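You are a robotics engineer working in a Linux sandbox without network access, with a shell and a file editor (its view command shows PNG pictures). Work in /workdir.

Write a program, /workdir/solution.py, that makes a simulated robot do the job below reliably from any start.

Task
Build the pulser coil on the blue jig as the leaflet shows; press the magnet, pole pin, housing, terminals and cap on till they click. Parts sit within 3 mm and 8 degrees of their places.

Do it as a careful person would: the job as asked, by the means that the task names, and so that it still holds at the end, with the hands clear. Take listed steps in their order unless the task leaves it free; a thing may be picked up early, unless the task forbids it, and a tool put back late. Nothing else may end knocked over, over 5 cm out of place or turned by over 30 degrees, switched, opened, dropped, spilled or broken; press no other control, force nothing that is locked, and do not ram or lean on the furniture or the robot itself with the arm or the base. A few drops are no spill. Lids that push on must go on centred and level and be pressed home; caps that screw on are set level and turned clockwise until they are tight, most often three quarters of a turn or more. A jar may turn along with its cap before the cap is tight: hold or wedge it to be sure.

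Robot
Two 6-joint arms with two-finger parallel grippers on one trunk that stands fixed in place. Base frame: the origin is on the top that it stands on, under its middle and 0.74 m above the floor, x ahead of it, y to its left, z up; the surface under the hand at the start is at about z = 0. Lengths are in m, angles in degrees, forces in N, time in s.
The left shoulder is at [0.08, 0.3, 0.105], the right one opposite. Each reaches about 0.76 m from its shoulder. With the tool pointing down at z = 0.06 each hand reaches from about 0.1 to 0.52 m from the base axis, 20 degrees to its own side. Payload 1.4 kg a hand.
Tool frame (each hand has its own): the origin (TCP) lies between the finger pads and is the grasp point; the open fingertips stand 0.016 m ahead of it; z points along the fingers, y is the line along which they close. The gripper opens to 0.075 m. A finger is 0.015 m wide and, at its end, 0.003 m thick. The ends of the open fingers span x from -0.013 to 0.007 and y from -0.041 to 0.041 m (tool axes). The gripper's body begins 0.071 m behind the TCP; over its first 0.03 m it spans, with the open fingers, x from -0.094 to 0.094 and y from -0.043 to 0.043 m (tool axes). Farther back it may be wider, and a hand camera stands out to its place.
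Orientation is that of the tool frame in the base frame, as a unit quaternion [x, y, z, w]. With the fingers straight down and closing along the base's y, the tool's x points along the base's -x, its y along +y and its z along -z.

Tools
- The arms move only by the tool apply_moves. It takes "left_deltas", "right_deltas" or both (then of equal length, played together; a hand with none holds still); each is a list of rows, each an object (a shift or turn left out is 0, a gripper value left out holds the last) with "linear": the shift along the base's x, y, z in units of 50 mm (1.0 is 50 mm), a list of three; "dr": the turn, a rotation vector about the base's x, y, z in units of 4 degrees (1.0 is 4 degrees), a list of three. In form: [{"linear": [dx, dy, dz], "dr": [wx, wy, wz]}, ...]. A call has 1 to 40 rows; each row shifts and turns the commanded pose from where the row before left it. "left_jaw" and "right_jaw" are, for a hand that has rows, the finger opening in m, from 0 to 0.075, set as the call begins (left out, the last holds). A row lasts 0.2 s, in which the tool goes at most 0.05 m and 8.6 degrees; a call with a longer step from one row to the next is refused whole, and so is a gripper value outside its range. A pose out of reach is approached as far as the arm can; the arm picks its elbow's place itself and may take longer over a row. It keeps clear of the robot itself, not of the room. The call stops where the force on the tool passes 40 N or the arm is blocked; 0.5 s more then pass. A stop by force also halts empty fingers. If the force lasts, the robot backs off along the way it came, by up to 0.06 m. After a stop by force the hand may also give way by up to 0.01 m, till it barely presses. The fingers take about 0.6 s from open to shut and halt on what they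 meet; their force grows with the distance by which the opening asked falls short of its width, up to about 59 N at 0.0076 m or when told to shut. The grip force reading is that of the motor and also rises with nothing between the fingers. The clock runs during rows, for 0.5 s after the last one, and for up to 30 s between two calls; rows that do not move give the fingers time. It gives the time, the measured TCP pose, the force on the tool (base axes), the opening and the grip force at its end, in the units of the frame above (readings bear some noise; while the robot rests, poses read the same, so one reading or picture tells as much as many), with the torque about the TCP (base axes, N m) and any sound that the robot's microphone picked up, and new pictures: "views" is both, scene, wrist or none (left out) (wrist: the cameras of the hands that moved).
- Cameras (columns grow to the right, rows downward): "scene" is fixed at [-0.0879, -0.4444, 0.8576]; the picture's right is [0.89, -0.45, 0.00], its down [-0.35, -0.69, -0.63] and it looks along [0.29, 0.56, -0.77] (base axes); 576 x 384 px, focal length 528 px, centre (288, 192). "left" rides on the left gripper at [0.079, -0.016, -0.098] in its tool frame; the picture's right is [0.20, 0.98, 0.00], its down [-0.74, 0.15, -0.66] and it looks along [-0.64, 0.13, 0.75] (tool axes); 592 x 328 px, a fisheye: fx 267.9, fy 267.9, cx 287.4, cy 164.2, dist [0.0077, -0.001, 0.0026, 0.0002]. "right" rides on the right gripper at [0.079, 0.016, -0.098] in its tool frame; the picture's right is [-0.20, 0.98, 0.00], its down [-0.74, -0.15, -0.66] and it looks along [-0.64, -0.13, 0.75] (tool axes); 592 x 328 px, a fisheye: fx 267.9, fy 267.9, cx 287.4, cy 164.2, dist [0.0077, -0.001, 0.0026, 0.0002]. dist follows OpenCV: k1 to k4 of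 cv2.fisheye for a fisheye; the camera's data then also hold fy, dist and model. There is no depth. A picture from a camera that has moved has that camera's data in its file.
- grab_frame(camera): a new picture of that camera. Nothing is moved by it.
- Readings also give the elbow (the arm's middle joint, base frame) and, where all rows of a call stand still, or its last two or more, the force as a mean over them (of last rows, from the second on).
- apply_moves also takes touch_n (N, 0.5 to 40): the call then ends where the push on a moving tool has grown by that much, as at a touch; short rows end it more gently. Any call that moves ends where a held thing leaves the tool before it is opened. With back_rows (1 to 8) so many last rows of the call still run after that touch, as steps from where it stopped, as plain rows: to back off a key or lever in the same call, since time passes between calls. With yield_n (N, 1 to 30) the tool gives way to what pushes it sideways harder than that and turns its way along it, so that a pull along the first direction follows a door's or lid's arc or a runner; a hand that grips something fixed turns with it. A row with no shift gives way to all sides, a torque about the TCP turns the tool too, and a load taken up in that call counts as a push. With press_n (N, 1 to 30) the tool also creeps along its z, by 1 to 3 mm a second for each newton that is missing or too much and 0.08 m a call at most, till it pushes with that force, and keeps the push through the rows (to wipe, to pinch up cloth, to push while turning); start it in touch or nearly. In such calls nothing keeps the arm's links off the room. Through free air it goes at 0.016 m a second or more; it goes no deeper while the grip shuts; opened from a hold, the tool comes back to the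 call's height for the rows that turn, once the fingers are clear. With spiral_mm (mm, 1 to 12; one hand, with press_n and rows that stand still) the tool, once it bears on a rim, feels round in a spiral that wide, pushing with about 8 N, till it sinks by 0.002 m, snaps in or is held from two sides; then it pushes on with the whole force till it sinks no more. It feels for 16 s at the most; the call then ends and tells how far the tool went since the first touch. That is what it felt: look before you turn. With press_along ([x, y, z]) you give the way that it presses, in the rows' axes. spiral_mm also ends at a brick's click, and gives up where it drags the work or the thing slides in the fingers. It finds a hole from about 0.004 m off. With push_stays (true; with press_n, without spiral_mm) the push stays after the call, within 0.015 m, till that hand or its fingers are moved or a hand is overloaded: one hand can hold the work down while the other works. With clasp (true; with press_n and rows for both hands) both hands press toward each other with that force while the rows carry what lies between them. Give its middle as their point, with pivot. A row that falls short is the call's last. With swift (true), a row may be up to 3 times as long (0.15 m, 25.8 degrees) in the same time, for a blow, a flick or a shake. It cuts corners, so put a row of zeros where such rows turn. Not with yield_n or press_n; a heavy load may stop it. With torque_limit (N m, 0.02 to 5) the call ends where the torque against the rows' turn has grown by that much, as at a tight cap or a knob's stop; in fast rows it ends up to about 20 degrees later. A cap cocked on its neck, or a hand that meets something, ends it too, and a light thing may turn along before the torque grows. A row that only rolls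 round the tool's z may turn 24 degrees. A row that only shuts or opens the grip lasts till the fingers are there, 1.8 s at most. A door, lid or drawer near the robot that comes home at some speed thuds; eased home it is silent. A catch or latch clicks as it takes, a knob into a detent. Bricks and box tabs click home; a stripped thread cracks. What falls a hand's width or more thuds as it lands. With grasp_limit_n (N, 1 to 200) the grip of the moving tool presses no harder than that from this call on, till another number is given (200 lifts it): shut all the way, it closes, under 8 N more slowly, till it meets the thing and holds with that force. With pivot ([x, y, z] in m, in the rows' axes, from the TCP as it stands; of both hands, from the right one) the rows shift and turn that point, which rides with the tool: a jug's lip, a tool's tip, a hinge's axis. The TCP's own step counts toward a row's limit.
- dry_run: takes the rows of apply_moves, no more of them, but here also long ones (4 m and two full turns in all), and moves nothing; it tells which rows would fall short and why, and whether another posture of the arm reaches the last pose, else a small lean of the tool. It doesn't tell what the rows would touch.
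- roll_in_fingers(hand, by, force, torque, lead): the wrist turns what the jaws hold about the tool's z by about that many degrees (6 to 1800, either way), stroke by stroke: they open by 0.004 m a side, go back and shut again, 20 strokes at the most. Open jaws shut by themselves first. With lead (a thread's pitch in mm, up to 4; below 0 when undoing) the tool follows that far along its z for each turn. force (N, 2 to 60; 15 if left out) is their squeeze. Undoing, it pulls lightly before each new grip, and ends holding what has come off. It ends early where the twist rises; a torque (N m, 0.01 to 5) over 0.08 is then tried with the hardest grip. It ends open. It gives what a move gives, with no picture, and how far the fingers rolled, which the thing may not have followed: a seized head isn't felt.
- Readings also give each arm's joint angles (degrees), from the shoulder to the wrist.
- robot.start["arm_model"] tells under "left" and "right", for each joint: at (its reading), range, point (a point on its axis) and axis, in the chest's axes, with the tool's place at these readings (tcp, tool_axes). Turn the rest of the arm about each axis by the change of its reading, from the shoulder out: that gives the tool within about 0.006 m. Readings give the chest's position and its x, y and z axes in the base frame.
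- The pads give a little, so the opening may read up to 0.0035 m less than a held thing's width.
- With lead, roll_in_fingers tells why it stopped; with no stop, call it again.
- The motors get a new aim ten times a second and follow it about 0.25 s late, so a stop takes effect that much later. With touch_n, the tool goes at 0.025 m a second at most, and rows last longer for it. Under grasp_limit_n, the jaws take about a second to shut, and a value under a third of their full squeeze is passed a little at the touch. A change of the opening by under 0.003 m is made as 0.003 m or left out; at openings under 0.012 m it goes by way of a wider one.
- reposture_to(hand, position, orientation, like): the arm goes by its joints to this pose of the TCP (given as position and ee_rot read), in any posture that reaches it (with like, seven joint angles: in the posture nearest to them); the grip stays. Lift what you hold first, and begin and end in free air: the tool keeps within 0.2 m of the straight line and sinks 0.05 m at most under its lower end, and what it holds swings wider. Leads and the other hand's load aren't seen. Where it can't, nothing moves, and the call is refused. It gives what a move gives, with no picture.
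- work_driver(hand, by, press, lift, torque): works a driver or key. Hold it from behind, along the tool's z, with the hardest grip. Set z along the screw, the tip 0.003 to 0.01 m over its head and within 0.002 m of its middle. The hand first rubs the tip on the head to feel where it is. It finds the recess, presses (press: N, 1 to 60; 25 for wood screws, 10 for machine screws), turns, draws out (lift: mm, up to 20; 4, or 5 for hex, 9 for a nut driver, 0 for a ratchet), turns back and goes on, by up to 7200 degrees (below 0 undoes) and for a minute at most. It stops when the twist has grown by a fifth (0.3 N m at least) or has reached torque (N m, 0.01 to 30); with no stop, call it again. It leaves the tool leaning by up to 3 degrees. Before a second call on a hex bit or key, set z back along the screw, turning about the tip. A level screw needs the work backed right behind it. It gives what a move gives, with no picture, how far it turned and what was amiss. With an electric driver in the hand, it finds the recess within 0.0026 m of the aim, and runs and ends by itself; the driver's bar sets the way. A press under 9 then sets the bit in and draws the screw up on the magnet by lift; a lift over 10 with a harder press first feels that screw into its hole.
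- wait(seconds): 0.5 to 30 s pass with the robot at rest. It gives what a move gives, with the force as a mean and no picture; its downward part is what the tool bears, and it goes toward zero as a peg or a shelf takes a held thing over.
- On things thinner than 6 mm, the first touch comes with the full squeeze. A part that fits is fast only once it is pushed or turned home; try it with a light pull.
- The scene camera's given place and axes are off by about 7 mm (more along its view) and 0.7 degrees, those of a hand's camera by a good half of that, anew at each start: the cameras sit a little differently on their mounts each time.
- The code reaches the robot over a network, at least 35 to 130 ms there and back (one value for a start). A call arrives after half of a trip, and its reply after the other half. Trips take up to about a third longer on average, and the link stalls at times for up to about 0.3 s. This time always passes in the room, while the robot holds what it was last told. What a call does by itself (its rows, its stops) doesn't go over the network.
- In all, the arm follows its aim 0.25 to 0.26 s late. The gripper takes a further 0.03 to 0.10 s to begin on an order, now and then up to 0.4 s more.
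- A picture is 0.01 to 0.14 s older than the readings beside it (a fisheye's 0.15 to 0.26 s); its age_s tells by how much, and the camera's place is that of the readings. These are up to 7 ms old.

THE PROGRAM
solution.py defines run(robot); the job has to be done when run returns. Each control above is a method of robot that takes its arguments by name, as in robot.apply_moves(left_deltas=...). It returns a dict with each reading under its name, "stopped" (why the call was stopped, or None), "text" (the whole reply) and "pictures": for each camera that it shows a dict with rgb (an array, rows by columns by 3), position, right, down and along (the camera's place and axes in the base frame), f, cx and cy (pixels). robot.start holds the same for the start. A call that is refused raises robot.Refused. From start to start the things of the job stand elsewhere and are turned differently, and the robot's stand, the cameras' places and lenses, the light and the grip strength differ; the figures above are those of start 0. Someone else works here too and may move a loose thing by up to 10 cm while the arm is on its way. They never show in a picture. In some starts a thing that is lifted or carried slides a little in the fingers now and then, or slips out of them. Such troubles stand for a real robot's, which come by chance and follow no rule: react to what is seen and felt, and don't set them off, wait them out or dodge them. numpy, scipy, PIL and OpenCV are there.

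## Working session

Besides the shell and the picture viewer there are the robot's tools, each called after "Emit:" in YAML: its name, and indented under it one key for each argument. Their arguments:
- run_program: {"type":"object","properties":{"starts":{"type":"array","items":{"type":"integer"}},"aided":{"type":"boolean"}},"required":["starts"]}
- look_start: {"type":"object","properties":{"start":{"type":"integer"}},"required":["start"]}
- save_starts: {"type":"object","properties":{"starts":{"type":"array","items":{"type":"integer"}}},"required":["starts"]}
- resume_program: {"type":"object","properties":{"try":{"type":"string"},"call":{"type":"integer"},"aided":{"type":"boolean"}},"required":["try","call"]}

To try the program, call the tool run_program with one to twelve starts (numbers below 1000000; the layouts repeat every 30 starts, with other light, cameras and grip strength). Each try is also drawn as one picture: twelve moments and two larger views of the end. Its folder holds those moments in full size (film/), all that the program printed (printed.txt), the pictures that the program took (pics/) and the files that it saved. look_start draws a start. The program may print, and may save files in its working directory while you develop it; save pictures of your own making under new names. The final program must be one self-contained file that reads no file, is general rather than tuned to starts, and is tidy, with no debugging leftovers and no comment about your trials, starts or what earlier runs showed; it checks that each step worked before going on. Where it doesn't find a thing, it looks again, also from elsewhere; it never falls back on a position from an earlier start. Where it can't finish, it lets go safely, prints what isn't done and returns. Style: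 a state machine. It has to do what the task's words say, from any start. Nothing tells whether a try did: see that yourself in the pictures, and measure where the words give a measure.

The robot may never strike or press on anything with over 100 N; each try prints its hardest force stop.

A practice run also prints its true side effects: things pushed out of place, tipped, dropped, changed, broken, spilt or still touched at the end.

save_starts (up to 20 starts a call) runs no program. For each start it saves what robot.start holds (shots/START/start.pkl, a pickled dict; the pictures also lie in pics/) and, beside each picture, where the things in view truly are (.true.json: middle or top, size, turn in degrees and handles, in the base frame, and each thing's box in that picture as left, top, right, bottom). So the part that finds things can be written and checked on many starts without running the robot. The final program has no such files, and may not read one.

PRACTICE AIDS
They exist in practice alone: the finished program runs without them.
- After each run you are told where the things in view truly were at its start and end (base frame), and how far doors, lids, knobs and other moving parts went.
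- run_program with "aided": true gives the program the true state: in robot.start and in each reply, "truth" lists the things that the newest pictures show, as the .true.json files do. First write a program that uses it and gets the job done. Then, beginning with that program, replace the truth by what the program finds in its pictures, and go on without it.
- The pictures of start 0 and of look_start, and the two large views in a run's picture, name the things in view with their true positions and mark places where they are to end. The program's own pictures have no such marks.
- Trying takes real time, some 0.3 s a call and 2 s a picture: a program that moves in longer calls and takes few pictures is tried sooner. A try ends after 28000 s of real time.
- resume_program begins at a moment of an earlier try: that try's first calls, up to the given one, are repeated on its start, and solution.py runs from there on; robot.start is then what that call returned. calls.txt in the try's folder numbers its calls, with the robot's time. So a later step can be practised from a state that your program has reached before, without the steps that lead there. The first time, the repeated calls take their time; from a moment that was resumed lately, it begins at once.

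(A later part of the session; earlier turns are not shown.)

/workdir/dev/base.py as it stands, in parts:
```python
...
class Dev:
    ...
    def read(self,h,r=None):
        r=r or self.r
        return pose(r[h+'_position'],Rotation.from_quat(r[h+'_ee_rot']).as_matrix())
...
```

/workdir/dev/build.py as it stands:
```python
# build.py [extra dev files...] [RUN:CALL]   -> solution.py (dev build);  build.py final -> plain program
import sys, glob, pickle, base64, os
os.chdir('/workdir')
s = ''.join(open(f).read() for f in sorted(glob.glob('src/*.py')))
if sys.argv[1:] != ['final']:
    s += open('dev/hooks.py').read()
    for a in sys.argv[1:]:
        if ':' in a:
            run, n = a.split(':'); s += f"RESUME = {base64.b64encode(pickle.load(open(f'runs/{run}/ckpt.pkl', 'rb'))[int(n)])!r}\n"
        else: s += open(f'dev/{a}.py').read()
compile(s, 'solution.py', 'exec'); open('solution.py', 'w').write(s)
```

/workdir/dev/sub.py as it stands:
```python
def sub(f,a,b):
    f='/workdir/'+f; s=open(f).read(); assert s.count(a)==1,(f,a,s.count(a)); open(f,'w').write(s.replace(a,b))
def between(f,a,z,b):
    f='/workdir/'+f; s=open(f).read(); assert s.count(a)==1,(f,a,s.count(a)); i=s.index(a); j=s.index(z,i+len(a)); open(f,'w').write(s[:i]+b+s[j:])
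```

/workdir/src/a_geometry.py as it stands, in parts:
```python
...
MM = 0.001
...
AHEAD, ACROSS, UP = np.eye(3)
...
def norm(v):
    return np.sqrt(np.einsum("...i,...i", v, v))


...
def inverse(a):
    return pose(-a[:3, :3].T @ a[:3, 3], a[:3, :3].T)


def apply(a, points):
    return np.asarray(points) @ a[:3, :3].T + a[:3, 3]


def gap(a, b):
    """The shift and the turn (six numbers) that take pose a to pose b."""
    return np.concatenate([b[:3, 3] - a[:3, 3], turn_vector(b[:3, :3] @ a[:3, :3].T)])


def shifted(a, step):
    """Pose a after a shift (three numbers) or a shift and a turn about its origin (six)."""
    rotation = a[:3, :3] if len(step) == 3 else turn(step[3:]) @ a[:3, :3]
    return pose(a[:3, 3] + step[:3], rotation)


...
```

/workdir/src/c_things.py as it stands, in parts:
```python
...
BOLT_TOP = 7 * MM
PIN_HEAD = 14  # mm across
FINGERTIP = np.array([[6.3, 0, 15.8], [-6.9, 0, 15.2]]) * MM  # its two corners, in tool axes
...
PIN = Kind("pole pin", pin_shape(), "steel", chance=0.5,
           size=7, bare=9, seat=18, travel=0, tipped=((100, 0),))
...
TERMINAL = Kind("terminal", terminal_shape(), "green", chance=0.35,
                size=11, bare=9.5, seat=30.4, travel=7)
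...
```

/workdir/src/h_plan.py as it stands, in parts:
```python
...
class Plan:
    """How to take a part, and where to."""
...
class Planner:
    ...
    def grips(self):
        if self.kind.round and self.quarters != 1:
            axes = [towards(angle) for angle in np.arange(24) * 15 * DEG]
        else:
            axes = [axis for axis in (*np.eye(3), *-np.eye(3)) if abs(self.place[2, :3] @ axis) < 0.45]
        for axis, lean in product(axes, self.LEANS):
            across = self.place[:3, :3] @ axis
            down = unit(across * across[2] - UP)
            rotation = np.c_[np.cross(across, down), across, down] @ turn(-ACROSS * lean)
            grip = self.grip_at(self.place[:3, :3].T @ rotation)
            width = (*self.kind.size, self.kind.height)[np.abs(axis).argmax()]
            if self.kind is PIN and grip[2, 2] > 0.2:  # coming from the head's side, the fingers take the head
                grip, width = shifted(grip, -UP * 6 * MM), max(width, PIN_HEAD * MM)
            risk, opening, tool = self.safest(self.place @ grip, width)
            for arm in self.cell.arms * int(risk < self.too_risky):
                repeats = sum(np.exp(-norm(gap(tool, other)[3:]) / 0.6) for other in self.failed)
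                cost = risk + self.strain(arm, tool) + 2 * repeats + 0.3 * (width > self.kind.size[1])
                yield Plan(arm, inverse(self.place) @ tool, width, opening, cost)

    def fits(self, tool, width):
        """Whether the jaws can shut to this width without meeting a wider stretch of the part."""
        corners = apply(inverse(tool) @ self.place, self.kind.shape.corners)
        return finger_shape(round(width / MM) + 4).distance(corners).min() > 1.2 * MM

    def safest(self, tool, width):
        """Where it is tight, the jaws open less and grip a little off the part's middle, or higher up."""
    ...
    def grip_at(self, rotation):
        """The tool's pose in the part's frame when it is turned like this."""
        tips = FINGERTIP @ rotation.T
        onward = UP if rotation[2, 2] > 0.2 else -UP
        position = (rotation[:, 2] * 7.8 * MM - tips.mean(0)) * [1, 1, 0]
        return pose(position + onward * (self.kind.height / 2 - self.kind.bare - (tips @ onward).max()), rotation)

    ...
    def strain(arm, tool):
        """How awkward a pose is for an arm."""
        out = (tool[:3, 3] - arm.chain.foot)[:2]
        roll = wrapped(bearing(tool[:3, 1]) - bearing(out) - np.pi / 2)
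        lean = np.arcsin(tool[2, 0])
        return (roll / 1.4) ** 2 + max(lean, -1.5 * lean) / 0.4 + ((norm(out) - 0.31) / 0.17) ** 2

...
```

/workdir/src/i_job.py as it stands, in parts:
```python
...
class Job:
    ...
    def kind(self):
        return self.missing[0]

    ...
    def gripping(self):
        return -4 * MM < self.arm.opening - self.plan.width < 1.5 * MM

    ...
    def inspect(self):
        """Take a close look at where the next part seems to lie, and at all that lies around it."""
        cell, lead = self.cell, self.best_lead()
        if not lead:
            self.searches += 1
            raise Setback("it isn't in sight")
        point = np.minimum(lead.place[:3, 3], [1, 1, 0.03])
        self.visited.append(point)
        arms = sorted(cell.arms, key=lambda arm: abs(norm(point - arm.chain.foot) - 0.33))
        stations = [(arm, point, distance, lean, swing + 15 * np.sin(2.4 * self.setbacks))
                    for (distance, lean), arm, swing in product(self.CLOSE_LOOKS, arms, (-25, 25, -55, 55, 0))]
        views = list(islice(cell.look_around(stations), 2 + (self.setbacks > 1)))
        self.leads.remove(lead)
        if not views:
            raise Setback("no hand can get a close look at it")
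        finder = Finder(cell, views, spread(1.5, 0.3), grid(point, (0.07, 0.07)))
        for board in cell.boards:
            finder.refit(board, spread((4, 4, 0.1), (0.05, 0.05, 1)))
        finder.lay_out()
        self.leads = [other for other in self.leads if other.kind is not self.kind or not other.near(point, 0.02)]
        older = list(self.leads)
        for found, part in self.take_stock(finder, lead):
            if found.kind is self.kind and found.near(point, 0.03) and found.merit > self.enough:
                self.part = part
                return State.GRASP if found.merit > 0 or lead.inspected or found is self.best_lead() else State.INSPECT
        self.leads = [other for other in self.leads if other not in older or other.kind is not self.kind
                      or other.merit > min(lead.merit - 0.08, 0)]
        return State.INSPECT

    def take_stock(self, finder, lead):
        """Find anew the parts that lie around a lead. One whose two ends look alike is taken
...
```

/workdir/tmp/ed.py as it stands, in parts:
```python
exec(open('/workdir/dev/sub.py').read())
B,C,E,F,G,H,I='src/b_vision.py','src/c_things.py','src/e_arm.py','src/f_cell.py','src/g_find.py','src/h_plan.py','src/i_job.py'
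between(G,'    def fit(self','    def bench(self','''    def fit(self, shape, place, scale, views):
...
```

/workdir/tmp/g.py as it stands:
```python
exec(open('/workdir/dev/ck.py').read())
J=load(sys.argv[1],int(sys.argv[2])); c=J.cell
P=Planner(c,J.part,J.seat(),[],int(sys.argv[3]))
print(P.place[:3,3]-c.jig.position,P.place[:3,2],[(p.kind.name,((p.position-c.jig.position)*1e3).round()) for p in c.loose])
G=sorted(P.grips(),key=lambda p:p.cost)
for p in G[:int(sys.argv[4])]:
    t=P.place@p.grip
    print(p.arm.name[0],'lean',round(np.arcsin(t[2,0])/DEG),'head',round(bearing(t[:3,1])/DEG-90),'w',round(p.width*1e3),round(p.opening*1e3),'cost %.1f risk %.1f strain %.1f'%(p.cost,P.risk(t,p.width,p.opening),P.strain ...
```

```bash
cd /workdir && python3 - <<'E'
exec(open('dev/sub.py').read())
sub('src/c_things.py','PIN_HEAD = 14  # mm across','PIN_HEAD, PEG = 14, 3.4  # mm across')
between('src/h_plan.py','''            grip = self.grip_at(self.place[:3, :3].T @ rotation)
''','''    def fits(self''','''            full = (*self.kind.size, self.kind.height)[np.abs(axis).argmax()]
            for grip, width in self.stretches(self.grip_at(self.place[:3, :3].T @ rotation), full):
                risk, opening, tool = self.safest(self.place @ grip, width)
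                for arm in self.cell.arms * int(risk < self.too_risky):
                    repeats = sum(np.exp(-norm(gap(tool, other)[3:]) / 0.6) for other in self.failed)
                    cost = risk + self.strain(arm, tool) + 2 * repeats + abs(np.log(width / self.kind.size[1])) ** 2 * 1.5
                    yield Plan(arm, inverse(self.place) @ tool, width, opening, cost)

    def stretches(self, grip, width):
        """Where along the part the fingers may take it, and how wide it is there.
        From the head's side they take a pin by its head; a lying terminal can be moved by a peg."""
        if self.kind is PIN and grip[2, 2] > 0.2:
            grip, width = shifted(grip, -UP * 6 * MM), max(width, PIN_HEAD * MM)
        yield grip, width
        if self.kind is TERMINAL and abs(grip[2, 0]) > 0.97:
            for along in (-13.5 * MM, 13.5 * MM):
                yield shifted(grip, UP * (along - apply(grip, FINGERTIP)[:, 2].mean())), PEG * MM

''')
sub('src/i_job.py','''return -4 * MM < self.arm.opening - self.plan.width < 1.5 * MM''','''return max(self.plan.width - 4 * MM, 0.8 * MM) < self.arm.opening < self.plan.width + 1.5 * MM''')
sub('src/i_job.py','''in self.take_stock(finder, lead):''','''in self.take_stock(finder, lead)[::(-1) ** (self.setbacks // 2)]:''')
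E
python3 tmp/g.py 028_start194 559 0 8;  python3 tmp/g.py 028_start194 356 0 8; python3 tmp/g.py 028_start194 374 0 8; python3 tmp/g.py 028_start194 456 0 8
```

```text
[ 0.03  0.06 -0.01] [-1.  0.  0.] [('cap', array([-127., -122.,   -0.])), ('terminal', array([ 30.,  59., -11.]))]
l lean 0 head 0 w 3 13 cost 4.1 risk 1.5 strain 0.5 True [13. -0. 11.]
l lean 10 head 0 w 3 13 cost 4.6 risk 1.6 strain 0.9 False [16. -0. 11.]
r lean 0 head 0 w 3 13 cost 5.0 risk 1.5 strain 1.4 False [13. -0. 11.]
r lean 10 head 0 w 3 13 cost 5.5 risk 1.6 strain 1.8 False [16. -0. 11.]
l lean -10 head 0 w 3 13 cost 7.0 risk 2.3 strain 1.1 True [14. -0. 12.]
r lean -10 head 0 w 3 13 cost 7.9 risk 2.3 strain 2.0 True [14. -0. 12.]
l lean -10 head -180 w 3 13 cost 11.3 risk 3.5 strain 4.2 False [19. -0. 12.]
r lean -10 head -180 w 3 13 cost 11.5 risk 3.5 strain 4.4 False [19. -0. 12.]
[ 0.03  0.08 -0.01] [-0.76 -0.65  0.  ] [('cap', array([-126., -122.,   -0.])), ('terminal', array([ 33.,  76., -11.])), ('terminal', array([ 31.,  58., -11.]))]
l lean 0 head 41 w 3 10 cost 5.3 risk 1.5 strain 1.1 True [10.  9. 11.]
r lean 0 head 41 w 3 10 cost 5.5 risk 1.5 strain 1.3 False [10.  9. 11.]
l lean -20 head -139 w 11 21 cost 5.7 risk 2.5 strain 3.2 True [ 7.  6. 12.]
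l lean -30 head -139 w 11 21 cost 6.5 risk 2.7 strain 3.9 True [ 8.  7. 12.]
l lean 20 head 41 w 11 18 cost 6.7 risk 4.1 strain 1.9 True [ 6.  5. 12.]
r lean 20 head 41 w 11 18 cost 6.8 risk 4.1 strain 2.1 False [ 6.  5. 12.]
l lean 0 head 41 w 11 18 cost 7.1 risk 3.9 strain 1.1 True [-1. -1. 11.]
r lean 0 head 41 w 11 18 cost 7.1 risk 3.9 strain 1.1 False [-1. -1. 11.]
[ 0.03  0.06 -0.01] [-1.   -0.01 -0.  ] [('cap', array([-126., -122.,   -0.])), ('terminal', array([ 31.,  58., -11.])), ('terminal', array([ 35.,  73., -11.]))]
l lean 0 head 1 w 3 13 cost 6.4 risk 2.3 strain 0.5 True [16.  0. 11.]
l lean 10 head 1 w 3 10 cost 6.8 risk 3.1 strain 1.0 False [16.  0. 11.]
r lean 0 head 1 w 3 13 cost 7.3 risk 2.3 strain 1.4 False [16.  0. 11.]
r lean 10 head 1 w 3 10 cost 7.6 risk 3.1 strain 1.8 False [16.  0. 11.]
l lean -10 head 1 w 3 10 cost 7.8 risk 2.5 strain 1.2 True [14.  0. 12.]
r lean -10 head 1 w 3 10 cost 8.7 risk 2.5 strain 2.0 True [14.  0. 12.]
l lean -10 head -179 w 3 10 cost 12.5 risk 4.2 strain 4.1 False [19.  0. 12.]
r lean -10 head -179 w 3 10 cost 12.9 risk 4.2 strain 4.5 False [19.  0. 12.]
[-0.09  0.04 -0.01] [-0.39 -0.92  0.  ] [('cap', array([-127., -122.,   -0.])), ('terminal', array([ 31.,  58., -11.])), ('terminal', array([-92.,  35., -11.]))]
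r lean 0 head 67 w 11 21 cost 0.5 risk 0.3 strain 0.2 True [-2. -4. 11.]
l lean 0 head -113 w 11 21 cost 0.9 risk 0.3 strain 0.5 True [-1. -3. 11.]
r lean -10 head 67 w 11 21 cost 1.2 risk 0.4 strain 0.8 True [-3. -6. 12.]
r lean 10 head 67 w 11 21 cost 1.5 risk 0.9 strain 0.6 True [-0. -1. 11.]
l lean -10 head -113 w 11 21 cost 1.5 risk 0.4 strain 1.2 True [-0. -0. 12.]
r lean -20 head 67 w 11 21 cost 1.9 risk 0.4 strain 1.5 True [-3. -8. 12.]
l lean 10 head -113 w 11 21 cost 1.9 risk 0.9 strain 0.9 True [-2. -5. 11.]
r lean 20 head 67 w 11 21 cost 2.0 risk 0.9 strain 1.1 False [ 3.  8. 12.]
```

```bash
cd /workdir && python3 - <<'E'
exec(open('dev/sub.py').read())
sub('src/h_plan.py','abs(np.log(width / self.kind.size[1])) ** 2 * 1.5','1.5 * np.log(width / self.kind.size[1]) ** 2')
E
python3 dev/build.py 028_start194:350
```

```text
(no output)
```

Emit:
resume_program:
  try: "028_start194"
  call: 350
  aided: true

```text
start 194: the program ran to its end; ended at 835 s after 252 calls; force stops 0; side effects: none; picture: runs/029_start194/film.png
truly, at the start (base frame, m): coil bracket middle [0.387, -0.137, 0.006], turned -124.0 degrees; wound bobbin middle [0.177, 0.064, 0.007], turned -155.0 degrees; round magnet middle [0.421, 0.029, 0.005], turned 94.0 degrees; pole pin middle [0.351, 0.172, 0.022], turned -131.0 degrees; coil housing middle [0.408, 0.079, 0.015], turned -21.0 degrees; green terminal middle [0.368, 0.068, 0.005], turned 103.0 degrees; green terminal middle [0.37, 0.086, 0.005], turned 131.0 degrees; red pole cap middle [0.216, -0.118, 0.015], turned 140.0 degrees; yellow plug middle [0.401, 0.332, 0.007], turned -90.0 degrees; yellow plug middle [0.401, 0.388, 0.007], turned -90.0 degrees; yellow lead middle [0.285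, 0.36, 0.003]; long parts board middle [0.327, 0.173, 0.005], turned -86.0 degrees; white plug middle [0.401, 0.452, 0.007], turned -90.0 degrees; white plug middle [0.401, 0.508, 0.007], turned -90.0 degrees; white lead middle [0.285, 0.48, 0.003]; green plug middle [0.401, 0.57, 0.006], turned -90.0 degrees
truly, at the end (base frame, m): coil bracket middle [0.34, 0.01, 0.022], turned -90.0 degrees; coil housing middle [0.34, 0.01, 0.038], turned 90.0 degrees; green terminal middle [0.34, 0.026, 0.059], turned 104.0 degrees; green terminal middle [0.34, -0.005, 0.059], turned -32.0 degrees; red pole cap middle [0.34, 0.01, 0.06], turned -175.0 degrees; yellow lead middle [0.285, 0.36, 0.003]; yellow plug middle [0.401, 0.332, 0.007], turned -90.0 degrees; yellow plug middle [0.401, 0.388, 0.007], turned -90.0 degrees; white lead middle [0.285, 0.48, 0.003]; white plug middle [0.401, 0.452, 0.007], turned -90.0 degrees; long parts board middle [0.327, 0.173, 0.005], turned -86.0 degrees; white plug middle [0.401, 0.508, 0.007], turned -90.0 degrees; green plug middle [0.401, 0.57, 0.006], turned -90.0 degrees; short parts board middle [0.229, -0.088, 0.009], turned -69.0 degrees; wiring chart middle [0.64, 0.6, 0.18], turned -90.0 degrees
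terminal: the fingers don't get hold of it
The coil is built.
```

```bash
cd /workdir; dev/s 029_start194; python3 dev/build.py; cp -r src bak/src_030
```

```text
0:I terminal 6:G 27:D 34:I terminal 40:G 62! the fingers don't get hold of it 63:I terminal 72:G 95:D 103:I terminal 112:G 129:C 137:N 144:P 150:I terminal 156:G 177:C 186:N 197:P 203:I cap 211:G 231:C 240:N 245:P 250:FINISH 
```

Emit:
run_program:
  starts: [202,203,204,206,207,224,200,197,181,184]
  aided: true

```text
start 202: the program ran to its end; ended at 745 s after 511 calls; force stops 0; side effects: none; picture: runs/030_start202/film.png
truly, at the start (base frame, m): coil bracket middle [0.403, -0.084, 0.006], turned 95.0 degrees; wound bobbin middle [0.151, 0.193, 0.007], turned -13.0 degrees; round magnet middle [0.439, 0.048, 0.005], turned 6.0 degrees; pole pin middle [0.387, 0.115, 0.022], turned -32.0 degrees; coil housing middle [0.404, 0.007, 0.015], turned -178.0 degrees; green terminal middle [0.183, 0.038, 0.013], turned -131.0 degrees; green terminal middle [0.275, 0.043, 0.013], turned -25.0 degrees; red pole cap middle [0.15, -0.137, 0.006], turned -49.0 degrees; yellow plug middle [0.351, 0.282, 0.007], turned -90.0 degrees; yellow plug middle [0.351, 0.338, 0.007], turned -90.0 degrees; white plug middle [0.351, 0.402, 0.007], turned -90.0 degrees; short parts board middle [0.29, -0.21, 0.009], turned -90.0 degrees; yellow lead middle [0.235, 0.31, 0.003]; white plug middle [0.351, 0.458, 0.007], turned -90.0 degrees; long parts board middle [0.294, 0.14, 0.005], turned -92.0 degrees; white lead middle [0.235, 0.43, 0.003]
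truly, at the end (base frame, m): coil bracket middle [0.29, -0.039, 0.022], turned 90.0 degrees; coil housing middle [0.29, -0.039, 0.038], turned 89.0 degrees; green terminal middle [0.289, -0.055, 0.059], turned -161.0 degrees; green terminal middle [0.29, -0.024, 0.059], turned 4.0 degrees; red pole cap middle [0.29, -0.039, 0.06], turned -19.0 degrees; yellow plug middle [0.351, 0.338, 0.007], turned -90.0 degrees; yellow lead middle [0.235, 0.31, 0.003]; white plug middle [0.351, 0.402, 0.007], turned -90.0 degrees; yellow plug middle [0.351, 0.282, 0.007], turned -90.0 degrees; white lead middle [0.235, 0.43, 0.003]; white plug middle [0.351, 0.458, 0.007], turned -90.0 degrees; short parts board middle [0.29, -0.21, 0.009], turned -90.0 degrees; green plug middle [0.351, 0.52, 0.006], turned -90.0 degrees; long parts board middle [0.294, 0.141, 0.005], turned -92.0 degrees; wiring chart middle [0.59, 0.55, 0.18], turned -90.0 degrees; coil leaflet middle [0.569, -0.04, 0.133], turned -90.0 degrees
The coil is built.

start 203: the program ran to its end; ended at 878 s after 612 calls; force stops 0; side effects: none; picture: runs/030_start203/film.png
truly, at the start (base frame, m): coil bracket middle [0.446, -0.073, 0.006], turned -30.0 degrees; wound bobbin middle [0.421, -0.155, 0.007], turned 1.0 degrees; round magnet middle [0.189, -0.045, 0.005], turned -144.0 degrees; pole pin middle [0.208, -0.113, 0.013], turned 142.0 degrees; coil housing middle [0.46, -0.224, 0.015], turned -159.0 degrees; green terminal middle [0.193, -0.197, 0.013], turned -96.0 degrees; green terminal middle [0.261, -0.017, 0.013], turned 10.0 degrees; red pole cap middle [0.486, 0.099, 0.006], turned -101.0 degrees; yellow plug middle [0.401, 0.288, 0.007], turned -90.0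 degrees; white plug middle [0.401, 0.352, 0.007], turned -90.0 degrees; yellow plug middle [0.401, 0.232, 0.007], turned -90.0 degrees; short parts board middle [0.34, -0.26, 0.009], turned -90.0 degrees; white plug middle [0.401, 0.408, 0.007], turned -90.0 degrees; yellow lead middle [0.285, 0.26, 0.003]; white lead middle [0.285, 0.38, 0.003]; green plug middle [0.401, 0.47, 0.006], turned -90.0 degrees
truly, at the end (base frame, m): coil bracket middle [0.34, -0.09, 0.022], turned -90.0 degrees; coil housing middle [0.34, -0.09, 0.038], turned -90.0 degrees; green terminal middle [0.34, -0.075, 0.059], turned -53.0 degrees; green terminal middle [0.34, -0.106, 0.059], turned -9.0 degrees; red pole cap middle [0.34, -0.09, 0.06], turned -161.0 degrees; short parts board middle [0.34, -0.26, 0.009], turned -90.0 degrees; yellow lead middle [0.285, 0.26, 0.003]; yellow plug middle [0.401, 0.232, 0.007], turned -90.0 degrees; long parts board middle [0.35, 0.08, 0.005], turned -90.0 degrees; wiring chart middle [0.64, 0.5, 0.18], turned -90.0 degrees; coil leaflet middle [0.618, -0.105, 0.133], turned -92.0 degrees
terminal: it doesn't sit right
terminal: it doesn't click with this end down
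terminal: it isn't where it was
The coil is built.

start 204: the program ran to its end; ended at 1483 s after 1074 calls; force stops 0; side effects: pc cap is still touched; picture: runs/030_start204/film.png
truly, at the start (base frame, m): coil bracket middle [0.279, 0.143, 0.015], turned 18.0 degrees; wound bobbin middle [0.484, 0.264, 0.007], turned 85.0 degrees; round magnet middle [0.453, 0.033, 0.005], turned -78.0 degrees; pole pin middle [0.203, 0.224, 0.013], turned -116.0 degrees; coil housing middle [0.179, 0.015, 0.015], turned 130.0 degrees; green terminal middle [0.469, 0.116, 0.013], turned -33.0 degrees; green terminal middle [0.427, 0.073, 0.013], turned -178.0 degrees; red pole cap middle [0.482, -0.041, 0.006], turned 67.0 degrees; yellow plug middle [0.401, 0.332, 0.007], turned -90.0 degrees; yellow plug middle [0.401, 0.388, 0.007], turned -90.0 degrees; long parts board middle [0.35, 0.18, 0.005], turned -90.0 degrees; yellow lead middle [0.285, 0.36, 0.003]; short parts board middle [0.34, -0.16, 0.009], turned -90.0 degrees; white plug middle [0.401, 0.452, 0.007], turned -90.0 degrees; white plug middle [0.401, 0.508, 0.007], turned -90.0 degrees; white lead middle [0.285, 0.48, 0.003]
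truly, at the end (base frame, m): coil bracket middle [0.339, 0.011, 0.022], turned -90.0 degrees; pole pin middle [0.339, 0.011, 0.046], turned -146.0 degrees; coil housing middle [0.339, 0.011, 0.038], turned 90.0 degrees; green terminal middle [0.339, -0.005, 0.059], turned -47.0 degrees; green terminal middle [0.34, 0.026, 0.059], turned 121.0 degrees; red pole cap middle [0.343, 0.013, 0.083], turned -115.0 degrees; yellow lead middle [0.285, 0.36, 0.003]; yellow plug middle [0.401, 0.332, 0.007], turned -90.0 degrees; yellow plug middle [0.401, 0.388, 0.007], turned -90.0 degrees; long parts board middle [0.35, 0.18, 0.005], turned -90.0 degrees; white lead middle [0.285, 0.48, 0.003]; short parts board middle [0.34, -0.16, 0.009], turned -90.0 degrees; white plug middle [0.401, 0.452, 0.007], turned -90.0 degrees; white plug middle [0.401, 0.508, 0.007], turned -90.0 degrees; coil leaflet middle [0.612, 0.014, 0.133], turned -90.0 degrees; green plug middle [0.401, 0.57, 0.006], turned -90.0 degrees
cap: the right arm was stopped
cap: it isn't in sight
cap: it doesn't click
cap: it doesn't click
cap: it doesn't click
line 753, in call
    reply = getattr(self.robot, control)(**arguments)
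  File "solution.py", line 2122, in f
    if self.n > 1100 or time.time() - self.t0 > 2700: raise RuntimeError('dev cap')
                                                      ^^^^^^^^^^^^^^^^^^^^^^^^^^^^^
RuntimeError: dev cap

start 206: the program ran to its end; ended at 911 s after 684 calls; force stops 0; side effects: none; picture: runs/030_start206/film.png
truly, at the start (base frame, m): coil bracket middle [0.185, 0.006, 0.006], turned 48.0 degrees; wound bobbin middle [0.318, 0.258, 0.016], turned -6.0 degrees; round magnet middle [0.416, 0.015, 0.005], turned 4.0 degrees; pole pin middle [0.272, 0.109, 0.013], turned 172.0 degrees; coil housing middle [0.463, -0.078, 0.015], turned -92.0 degrees; green terminal middle [0.49, -0.024, 0.013], turned -77.0 degrees; green terminal middle [0.242, 0.069, 0.013], turned -124.0 degrees; red pole cap middle [0.174, -0.104, 0.006], turned 25.0 degrees; yellow plug middle [0.401, 0.332, 0.007], turned -90.0 degrees; yellow plug middle [0.401, 0.388, 0.007], turned -90.0 degrees; long parts board middle [0.399, 0.197, 0.005], turned -90.0 degrees; yellow lead middle [0.285, 0.36, 0.003]; white plug middle [0.401, 0.452, 0.007], turned -90.0 degrees; short parts board middle [0.34, -0.16, 0.009], turned -90.0 degrees; white plug middle [0.401, 0.508, 0.007], turned -90.0 degrees; white lead middle [0.285, 0.48, 0.003]
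truly, at the end (base frame, m): coil bracket middle [0.34, 0.01, 0.022], turned 90.0 degrees; coil housing middle [0.34, 0.01, 0.038], turned -90.0 degrees; green terminal middle [0.339, -0.005, 0.059], turned -46.0 degrees; green terminal middle [0.34, 0.026, 0.059], turned -153.0 degrees; red pole cap middle [0.34, 0.01, 0.06], turned 55.0 degrees; yellow lead middle [0.285, 0.36, 0.003]; yellow plug middle [0.401, 0.332, 0.007], turned -90.0 degrees; white lead middle [0.285, 0.48, 0.003]; white plug middle [0.401, 0.452, 0.007], turned -90.0 degrees; long parts board middle [0.399, 0.197, 0.005], turned -90.0 degrees; short parts board middle [0.34, -0.16, 0.009], turned -90.0 degrees; green plug middle [0.401, 0.57, 0.006], turned -90.0 degrees; wiring chart middle [0.64, 0.6, 0.18], turned -90.0 degrees; coil leaflet middle [0.622, 0.028, 0.133], turned -92.0 degrees
housing: it doesn't go into its seat
The coil is built.

start 207: the program ran to its end; ended at 679 s after 501 calls; force stops 0; side effects: none; picture: runs/030_start207/film.png
truly, at the start (base frame, m): coil bracket middle [0.444, -0.03, 0.006], turned 93.0 degrees; wound bobbin middle [0.214, 0.102, 0.007], turned -164.0 degrees; round magnet middle [0.443, 0.065, 0.005], turned -136.0 degrees; pole pin middle [0.44, 0.292, 0.013], turned 104.0 degrees; coil housing middle [0.249, -0.04, 0.015], turned -120.0 degrees; green terminal middle [0.229, -0.103, 0.022], turned 124.0 degrees; green terminal middle [0.486, 0.1, 0.013], turned 180.0 degrees; red pole cap middle [0.231, -0.17, 0.015], turned 95.0 degrees; yellow plug middle [0.401, 0.332, 0.007], turned -90.0 degrees; yellow plug middle [0.401, 0.388, 0.007], turned -90.0 degrees; long parts board middle [0.35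, 0.18, 0.005], turned -90.0 degrees; yellow lead middle [0.285, 0.36, 0.003]; white plug middle [0.401, 0.452, 0.007], turned -90.0 degrees; short parts board middle [0.264, -0.179, 0.009], turned -112.0 degrees; white plug middle [0.401, 0.508, 0.007], turned -90.0 degrees; white lead middle [0.285, 0.48, 0.003]
truly, at the end (base frame, m): coil bracket middle [0.34, 0.01, 0.022], turned 90.0 degrees; pole pin middle [0.34, 0.01, 0.046], turned 44.0 degrees; coil housing middle [0.34, 0.01, 0.038], turned -91.0 degrees; green terminal middle [0.34, 0.026, 0.059], turned -177.0 degrees; green terminal middle [0.339, -0.005, 0.059], turned -167.0 degrees; red pole cap middle [0.34, 0.01, 0.06], turned 140.0 degrees; yellow lead middle [0.285, 0.36, 0.003]; yellow plug middle [0.401, 0.332, 0.007], turned -90.0 degrees; white lead middle [0.285, 0.48, 0.003]; short parts board middle [0.264, -0.179, 0.009], turned -112.0 degrees; long parts board middle [0.35, 0.18, 0.005], turned -90.0 degrees; wiring chart middle [0.64, 0.6, 0.18], turned -90.0 degrees
The coil is built.

start 224: the program ran to its end; ended at 806 s after 563 calls; force stops 0; side effects: none; picture: runs/030_start224/film.png
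truly, at the start (base frame, m): coil bracket middle [0.387, -0.137, 0.006], turned -124.0 degrees; wound bobbin middle [0.177, 0.064, 0.007], turned -155.0 degrees; round magnet middle [0.421, 0.029, 0.005], turned 94.0 degrees; pole pin middle [0.351, 0.172, 0.022], turned -131.0 degrees; coil housing middle [0.408, 0.079, 0.015], turned -21.0 degrees; green terminal middle [0.368, 0.068, 0.005], turned 103.0 degrees; green terminal middle [0.37, 0.086, 0.005], turned 131.0 degrees; red pole cap middle [0.216, -0.118, 0.015], turned 140.0 degrees; yellow plug middle [0.401, 0.332, 0.007], turned -90.0 degrees; yellow plug middle [0.401, 0.388, 0.007], turned -90.0 degrees; yellow lead middle [0.285, 0.36, 0.003]; long parts board middle [0.327, 0.173, 0.005], turned -86.0 degrees; white plug middle [0.401, 0.452, 0.007], turned -90.0 degrees; white plug middle [0.401, 0.508, 0.007], turned -90.0 degrees; white lead middle [0.285, 0.48, 0.003]; green plug middle [0.401, 0.57, 0.006], turned -90.0 degrees
truly, at the end (base frame, m): coil bracket middle [0.34, 0.01, 0.022], turned -90.0 degrees; coil housing middle [0.34, 0.01, 0.038], turned 90.0 degrees; green terminal middle [0.34, -0.006, 0.059], turned -101.0 degrees; green terminal middle [0.341, 0.025, 0.059], turned -145.0 degrees; red pole cap middle [0.34, 0.01, 0.06], turned -176.0 degrees; yellow lead middle [0.285, 0.36, 0.003]; yellow plug middle [0.401, 0.332, 0.007], turned -90.0 degrees; yellow plug middle [0.401, 0.388, 0.007], turned -90.0 degrees; white lead middle [0.285, 0.48, 0.003]; white plug middle [0.401, 0.452, 0.007], turned -90.0 degrees; long parts board middle [0.327, 0.173, 0.005], turned -86.0 degrees; white plug middle [0.401, 0.508, 0.007], turned -90.0 degrees; green plug middle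 [0.401, 0.57, 0.006], turned -90.0 degrees; short parts board middle [0.229, -0.088, 0.009], turned -69.0 degrees; wiring chart middle [0.64, 0.6, 0.18], turned -90.0 degrees
The coil is built.

start 200: the program ran to its end; ended at 853 s after 596 calls; force stops 0; side effects: none; picture: runs/030_start200/film.png
truly, at the start (base frame, m): coil bracket middle [0.263, 0.206, 0.012], turned -19.0 degrees; wound bobbin middle [0.385, -0.097, 0.007], turned -157.0 degrees; round magnet middle [0.415, 0.02, 0.005], turned -86.0 degrees; pole pin middle [0.18, 0.049, 0.013], turned 39.0 degrees; coil housing middle [0.452, -0.244, 0.015], turned -12.0 degrees; green terminal middle [0.288, 0.044, 0.005], turned -90.0 degrees; red pole cap middle [0.473, -0.005, 0.006], turned -160.0 degrees; yellow plug middle [0.401, 0.332, 0.007], turned -90.0 degrees; long parts board middle [0.379, 0.216, 0.005], turned -79.0 degrees; yellow plug middle [0.401, 0.388, 0.007], turned -90.0 degrees; yellow lead middle [0.285, 0.36, 0.003]; white plug middle [0.401, 0.452, 0.007], turned -90.0 degrees; short parts board middle [0.251, -0.167, 0.009], turned -92.0 degrees; white plug middle [0.401, 0.508, 0.007], turned -90.0 degrees; white lead middle [0.285, 0.48, 0.003]; green plug middle [0.401, 0.57, 0.006], turned -90.0 degrees
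truly, at the end (base frame, m): coil bracket middle [0.34, 0.011, 0.022], turned -90.0 degrees; coil housing middle [0.34, 0.011, 0.038], turned -90.0 degrees; green terminal middle [0.34, -0.005, 0.059], turned 149.0 degrees; green terminal middle [0.34, 0.026, 0.059], turned 14.0 degrees; red pole cap middle [0.34, 0.011, 0.06], turned -115.0 degrees; yellow lead middle [0.285, 0.36, 0.003]; yellow plug middle [0.401, 0.332, 0.007], turned -90.0 degrees; yellow plug middle [0.401, 0.388, 0.007], turned -90.0 degrees; white lead middle [0.285, 0.48, 0.003]; white plug middle [0.401, 0.452, 0.007], turned -90.0 degrees; long parts board middle [0.379, 0.216, 0.005], turned -79.0 degrees; short parts board middle [0.251, -0.167, 0.009], turned -92.0 degrees; white plug middle [0.401, 0.508, 0.007], turned -90.0 degrees; green plug middle [0.401, 0.57, 0.006], turned -90.0 degrees; wiring chart middle [0.64, 0.6, 0.18], turned -90.0 degrees
terminal: it doesn't click with this end down
The coil is built.

start 197: the program ran to its end; ended at 815 s after 558 calls; force stops 0; side effects: none; picture: runs/030_start197/film.png
truly, at the start (base frame, m): coil bracket middle [0.166, 0.108, 0.006], turned 116.0 degrees; wound bobbin middle [0.368, 0.29, 0.007], turned 105.0 degrees; round magnet middle [0.178, 0.021, 0.005], turned 75.0 degrees; pole pin middle [0.421, 0.237, 0.005], turned -47.0 degrees; coil housing middle [0.405, -0.288, 0.015], turned 137.0 degrees; green terminal middle [0.311, 0.09, 0.022], turned -80.0 degrees; green terminal middle [0.242, -0.188, 0.013], turned 162.0 degrees; red pole cap middle [0.244, 0.033, 0.006], turned 137.0 degrees; yellow plug middle [0.401, 0.332, 0.007], turned -90.0 degrees; yellow plug middle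 [0.401, 0.388, 0.007], turned -90.0 degrees; yellow lead middle [0.285, 0.36, 0.003]; short parts board middle [0.34, -0.16, 0.009], turned -90.0 degrees; white plug middle [0.401, 0.452, 0.007], turned -90.0 degrees; long parts board middle [0.331, 0.151, 0.005], turned -93.0 degrees; white plug middle [0.401, 0.508, 0.007], turned -90.0 degrees; white lead middle [0.285, 0.48, 0.003]
truly, at the end (base frame, m): coil bracket middle [0.34, 0.01, 0.022], turned 90.0 degrees; coil housing middle [0.34, 0.01, 0.038], turned 90.0 degrees; green terminal middle [0.34, -0.005, 0.059], turned -112.0 degrees; red pole cap middle [0.34, 0.01, 0.06], turned 164.0 degrees; yellow lead middle [0.285, 0.36, 0.003]; white lead middle [0.285, 0.48, 0.003]; short parts board middle [0.34, -0.16, 0.009], turned -90.0 degrees; white plug middle [0.401, 0.508, 0.007], turned -90.0 degrees; long parts board middle [0.331, 0.151, 0.005], turned -93.0 degrees; green plug middle [0.401, 0.57, 0.006], turned -90.0 degrees; coil leaflet middle [0.583, -0.037, 0.133], turned -90.0 degrees; wiring chart middle [0.64, 0.6, 0.18], turned -90.0 degrees
pole pin: it isn't in sight
The coil is built.

start 181: the program ran to its end; ended at 1574 s after 1101 calls; force stops 0; side effects: none; picture: runs/030_start181/film.png
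truly, at the start (base frame, m): coil bracket middle [0.392, -0.068, 0.006], turned 28.0 degrees; wound bobbin middle [0.425, -0.141, 0.007], turned 24.0 degrees; round magnet middle [0.355, -0.006, 0.005], turned -88.0 degrees; pole pin middle [0.085, 0.052, 0.013], turned -124.0 degrees; coil housing middle [0.27, -0.379, 0.023], turned 85.0 degrees; green terminal middle [0.306, -0.008, 0.013], turned -82.0 degrees; green terminal middle [0.219, 0.011, 0.013], turned -177.0 degrees; red pole cap middle [0.348, 0.102, 0.015], turned -72.0 degrees; yellow plug middle [0.351, 0.288, 0.007], turned -90.0 degrees; white plug middle [0.351, 0.352, 0.007], turned -90.0 degrees; yellow plug middle [0.351, 0.232, 0.007], turned -90.0 degrees; short parts board middle [0.318, -0.294, 0.009], turned -76.0 degrees; white plug middle [0.351, 0.408, 0.007], turned -90.0 degrees; yellow lead middle [0.235, 0.26, 0.003]; green plug middle [0.351, 0.47, 0.006], turned -90.0 degrees; white lead middle [0.235, 0.38, 0.003]
truly, at the end (base frame, m): coil bracket middle [0.29, -0.09, 0.022], turned 90.0 degrees; wound bobbin middle [0.21, -0.095, 0.011], turned -101.0 degrees; round magnet middle [0.192, -0.091, 0.009], turned -99.0 degrees; pole pin middle [0.209, -0.095, 0.011], turned 96.0 degrees; coil housing middle [0.29, -0.09, 0.038], turned 90.0 degrees; green terminal middle [0.306, -0.008, 0.013], turned -82.0 degrees; green terminal middle [0.219, 0.011, 0.013], turned -177.0 degrees; red pole cap middle [0.348, 0.102, 0.015], turned -72.0 degrees; long parts board middle [0.317, 0.105, 0.005], turned -77.0 degrees; short parts board middle [0.318, -0.294, 0.009], turned -76.0 degrees; yellow plug middle [0.351, 0.232, 0.007], turned -90.0 degrees; yellow lead middle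 [0.235, 0.26, 0.003]; yellow plug middle [0.351, 0.288, 0.007], turned -90.0 degrees; coil leaflet middle [0.567, -0.069, 0.133], turned -88.0 degrees
magnet: it isn't where it was
housing: it doesn't sit right
housing: the left arm was stopped
housing: it isn't in sight
housing: it isn't in sight
housing: it isn't in sight
line 753, in call
    reply = getattr(self.robot, control)(**arguments)
  File "solution.py", line 2122, in f
    if self.n > 1100 or time.time() - self.t0 > 2700: raise RuntimeError('dev cap')
                                                      ^^^^^^^^^^^^^^^^^^^^^^^^^^^^^
RuntimeError: dev cap

start 184: the program ran to its end; ended at 666 s after 498 calls; force stops 0; side effects: none; picture: runs/030_start184/film.png
truly, at the start (base frame, m): coil bracket middle [0.376, 0.203, 0.012], turned 65.0 degrees; wound bobbin middle [0.194, -0.068, 0.007], turned -65.0 degrees; pole pin middle [0.406, 0.007, 0.013], turned 57.0 degrees; coil housing middle [0.421, -0.19, 0.015], turned 107.0 degrees; green terminal middle [0.356, -0.049, 0.013], turned 94.0 degrees; green terminal middle [0.389, -0.261, 0.013], turned 8.0 degrees; red pole cap middle [0.403, -0.035, 0.006], turned -99.0 degrees; yellow plug middle [0.351, 0.282, 0.007], turned -90.0 degrees; yellow plug middle [0.351, 0.338, 0.007], turned -90.0 degrees; white plug middle [0.351, 0.402, 0.007], turned -90.0 degrees; short parts board middle [0.29, -0.21, 0.009], turned -90.0 degrees; yellow lead middle [0.235, 0.31, 0.003]; white plug middle [0.351, 0.458, 0.007], turned -90.0 degrees; white lead middle [0.235, 0.43, 0.003]; long parts board middle [0.267, 0.113, 0.005], turned -83.0 degrees; green plug middle [0.351, 0.52, 0.006], turned -90.0 degrees
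truly, at the end (base frame, m): coil bracket middle [0.29, -0.04, 0.022], turned 90.0 degrees; wound bobbin middle [0.29, -0.04, 0.043], turned -80.0 degrees; round magnet middle [0.29, -0.04, 0.028], turned -15.0 degrees; pole pin middle [0.29, -0.04, 0.046], turned 56.0 degrees; coil housing middle [0.29, -0.04, 0.038], turned 90.0 degrees; green terminal middle [0.29, -0.024, 0.059], turned 135.0 degrees; green terminal middle [0.29, -0.055, 0.059], turned 98.0 degrees; red pole cap middle [0.29, -0.04, 0.06], turned -68.0 degrees; yellow plug middle [0.351, 0.338, 0.007], turned -90.0 degrees; yellow lead middle [0.235, 0.31, 0.003]; white plug middle [0.351, 0.402, 0.007], turned -90.0 degrees; yellow plug middle [0.351, 0.282, 0.007], turned -90.0 degrees; white lead middle [0.235, 0.43, 0.003]; white plug middle [0.351, 0.458, 0.007], turned -90.0 degrees; short parts board middle [0.29, -0.21, 0.009], turned -90.0 degrees; green plug middle [0.351, 0.52, 0.006], turned -90.0 degrees
bracket: the fingers don't get hold of it
The coil is built.
```

```bash
cd /workdir; for s in 204 181 203 206; do echo $s; dev/s 030_start$s | sed 's/.*I bobbin//' | cut -c1-1100; done; grep -n heard runs/030_start181/dbg.txt
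```

```text
204
 218:G 240:C 249:N 258:P 263:I housing 271:G 289:C 295:N 308:P 315:I terminal 323:G 344:C 352:N 357:P 363:I terminal 369:G 394:C 403:N 409:P 415:I cap 423:G 443:C 445! the right arm was stopped 449:I cap 455:I cap 455! it isn't in sight 455:SURVEY 495:I cap 504:G 524:C 533:N 564:P 569:N 586:P 591:N 601:P 606:N 613:P 618:N 634:P 639:N 647:P 652! it doesn't click 654:D 663:I cap 672:G 695:C 703:N 741:P 746:N 751:P 756:N 763:P 768:N 773:P 778:N 785:P 790:N 808:P 813! it doesn't click 815:D 826:I cap 835:G 858:C 869:N 920:P 925:N 939:P 944:N 955:P 960:N 984:P 989:N 1002:P 1007:N 1019:P 1024! it doesn't click 1026:D 1039:I cap 1048:G 1072:C 
181
 217:G 240:C 247:N 256:P 261:I housing 267:G 281:C 286:N 339:P 353:TAMP housing 360:P 374:TAMP housing 385:P 399! it doesn't sit right 399:I housing 407:I housing 415:G 428:D 436:I housing 447:G 467:C 473:N 495:P 503:TAMP housing 515:P 523:TAMP housing 534:P 542:TAMP housing 554:P 562:TAMP housing 573:P 581:G 598:C 604:N 615:P 623:TAMP housing 632:P 640:TAMP housing 651:P 659:TAMP housing 672:P 680:TAMP housing 691:P 699:G 717:C 724:N 733:P 741:TAMP housing 750:P 758:TAMP housing 769:P 777:TAMP housing 789:P 797:TAMP housing 805:P 813:G 827:C 834:N 842:P 850:TAMP housing 862:P 870:TAMP housing 881:P 889:TAMP housing 899:P 907:TAMP housing 918:P 926:G 942:C 948:N 956:P 964:TAMP housing 971! the left arm was stopped 971:I housing 982:I housing 982! it isn't in sight 982:SURVEY 1020:I housing 1031:I housing 1031! it isn't in sight 1031:SURVEY 1071:I housing 1094:I housing 1094! it isn't in sight 1094:SURVEY 
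203
 208:G 229:C 237:N 246:P 251:I housing 257:G 272:C 277:N 290:P 296:I terminal 303:G 320:C 328:N 344:P 350:I terminal 356:G 380:C 387:N 399:P 416! it doesn't sit right 416:I terminal 422:I terminal 428:G 443:C 452:N 462:P 467! it doesn't click with this end down 469:D 477:I terminal 486:G 493! it isn't where it was 494:I terminal 505:I terminal 516:G 534:C 543:N 555:P 561:I cap 567:G 590:C 599:N 604:P 610:FINISH 
206
 213:G 231:C 239:N 248:P 253:I housing 261:G 279:C 285:N 416! it doesn't go into its seat 418:D 431:I housing 440:G 459:C 465:N 485:P 492:I terminal 498:G 520:C 529:N 565:P 571:I terminal 579:G 603:C 614:N 620:P 626:I cap 634:G 655:C 663:N 676:P 682:FINISH 
102:[159]     ## apply_moves  heard: snap
138:[207]     ## apply_moves  heard: snap
203:[308]     ## apply_moves  heard: pop
324:[497]     ## apply_moves  heard: snap
```

```bash
cd /workdir && dev/q 030_start181 261 400 'dry_run\|jig\|bracket\|lead [ct]' | cut -c1-120 | head -70
```

```text
[261] bobbin ok 0.60 at [-0.1 0.4 42.5] t0.2 true [0 0 43] 0
[261] == INSPECT housing
[267] lead housing 0.22 [-22 -293 23] t18
[267] == GRASP housing
[269] plan right at [271.7 -384 22.5] t18 lean 0 heading -6 55 cost 1.31 risk 0.00 seat heading 0
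[272] housing ok 0.65 at [-24.5 -292.3 22.5] t18.7 true [-20 -289 23] 19
[275] housing ok 0.62 at [-24.4 -291.9 22.5] t18.6 true [-20 -289 23] 19
[281] grip 44.50 42.5 
[281] == CARRY housing
[284] housing ok 0.74 at [-1.8 0.2 75.8] t0.5 true [-1 1 76] 1
[286] housing ok 0.77 at [-1.3 -0.2 67.6] t0.5 true [-1 0 68] 1
[286] == INSERT housing
[293] lowered off [8.3 1.8 22.8] F5.1
[294] housing ok 0.75 at [7.7 0.5 60.6] t3.2 true [8 1 61] 3
[296] lowered off [-3.7 0.6 26.2] F5.8
[299] lowered off [-3.2 -1 26.4] F5.1
[302] lowered off [-1.3 -0.4 26.1] F9.1
[303] housing ok 0.74 at [-3.1 0 63.9] t0.7 true [-3 1 64] 2
[308] ## heard: pop
[311] lowered off [9.2 1.5 16] F6.6
[314] lowered off [8.2 2 15.7] F5.3
[317] lowered off [7.5 2.1 15.6] F5.
[318] housing ok 0.75 at [9.1 2 53.5] t2.1 true [9 3 54] 2
[321] lowered off [8.7 1.6 16.1] F3.6
[325] lowered off [7.8 2.5 16.4] F3.3
[327] lowered off [4.3 2 20.2] F4.1
[328] housing ok 0.73 at [5.3 2.7 58.3] t1.7 true [5 3 59] 1
[330] lowered off [0.4 1.7 26.5] F6.7
[332] lowered off [-5 0.4 29.7] F6.2
[339] lowered off [-33.9 -10.6 -4.1] F5.3
[339] == PRESS housing
[340] push 10 off [-32.7 -11.6 -3.9] F11.6
[341] push 17 off [-32.9 -10.9 -4] F17.3
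[342] push 23 off [-32.7 -10.9 -4] F21.5
[343] push 29 off [-33.4 -10.8 -5.1] F26.6
[344] push 1 off [-33.4 -10.4 -4.6] F0.7
[344] == RELEASE housing
[346] == CHECK housing
[347] housing NO 0.25 at [-1.7 0 37.9] t0.0 true [-51 -17 15] 90
[350] housing NO 0.27 at [-1.8 0 37.9] t0.0 true [-51 -17 15] 90
[353] housing ok 0.41 at [-1 -0.5 37.2] t2.2 true [-51 -17 15] 90
[353] == TAMP housing
[360] lowered off [-0.3 -0.3 -0.7] F1.7
[360] == PRESS housing
[361] push 10 off [-0.3 -0.3 -0.7] F-0.3
[362] push 17 off [-0.3 -0.3 -0.7] F5.6
[363] push 23 off [-0.3 -0.3 -0.7] F11.5
[364] push 29 off [-0.3 -0.3 -0.7] F16.9
[365] push 1 off [-0.3 -0.3 -0.7] F-0.4
[365] == RELEASE housing
[367] == CHECK housing
[368] housing NO 0.31 at [-0.8 -0.1 37.9] t0.0 true [-51 -17 15] 90
[371] housing NO 0.29 at [-0.8 -0 37.9] t0.0 true [-51 -17 15] 90
[374] housing ok 0.43 at [-0.1 0.4 35.2] t0.9 true [-51 -17 15] 90
[374] == TAMP housing
[385] lowered off [0.5 0.6 -2.8] F-0.6
[385] == PRESS housing
[386] push 10 off [0.5 0.6 -2.8] F1.6
[387] push 17 off [0.5 0.6 -2.8] F8.5
[388] push 23 off [0.5 0.6 -2.8] F13.9
[389] push 29 off [0.5 0.6 -2.8] F19.6
[390] push 1 off [0.5 0.6 -2.8] F-0.8
[390] == RELEASE housing
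[392] == CHECK housing
[393] housing NO 0.29 at [-0.7 -0.1 38] t0.0 true [-51 -17 15] 90
[396] housing NO 0.32 at [-0.7 -0.1 38] t0.0 true [-51 -17 15] 90
[399] housing ok 0.45 at [-0.4 -4.6 36] t1.5 true [-51 -17 15] 90
[399] !!! setback it doesn't sit right
[399] == RECOVER housing
[399] == INSPECT housing
```

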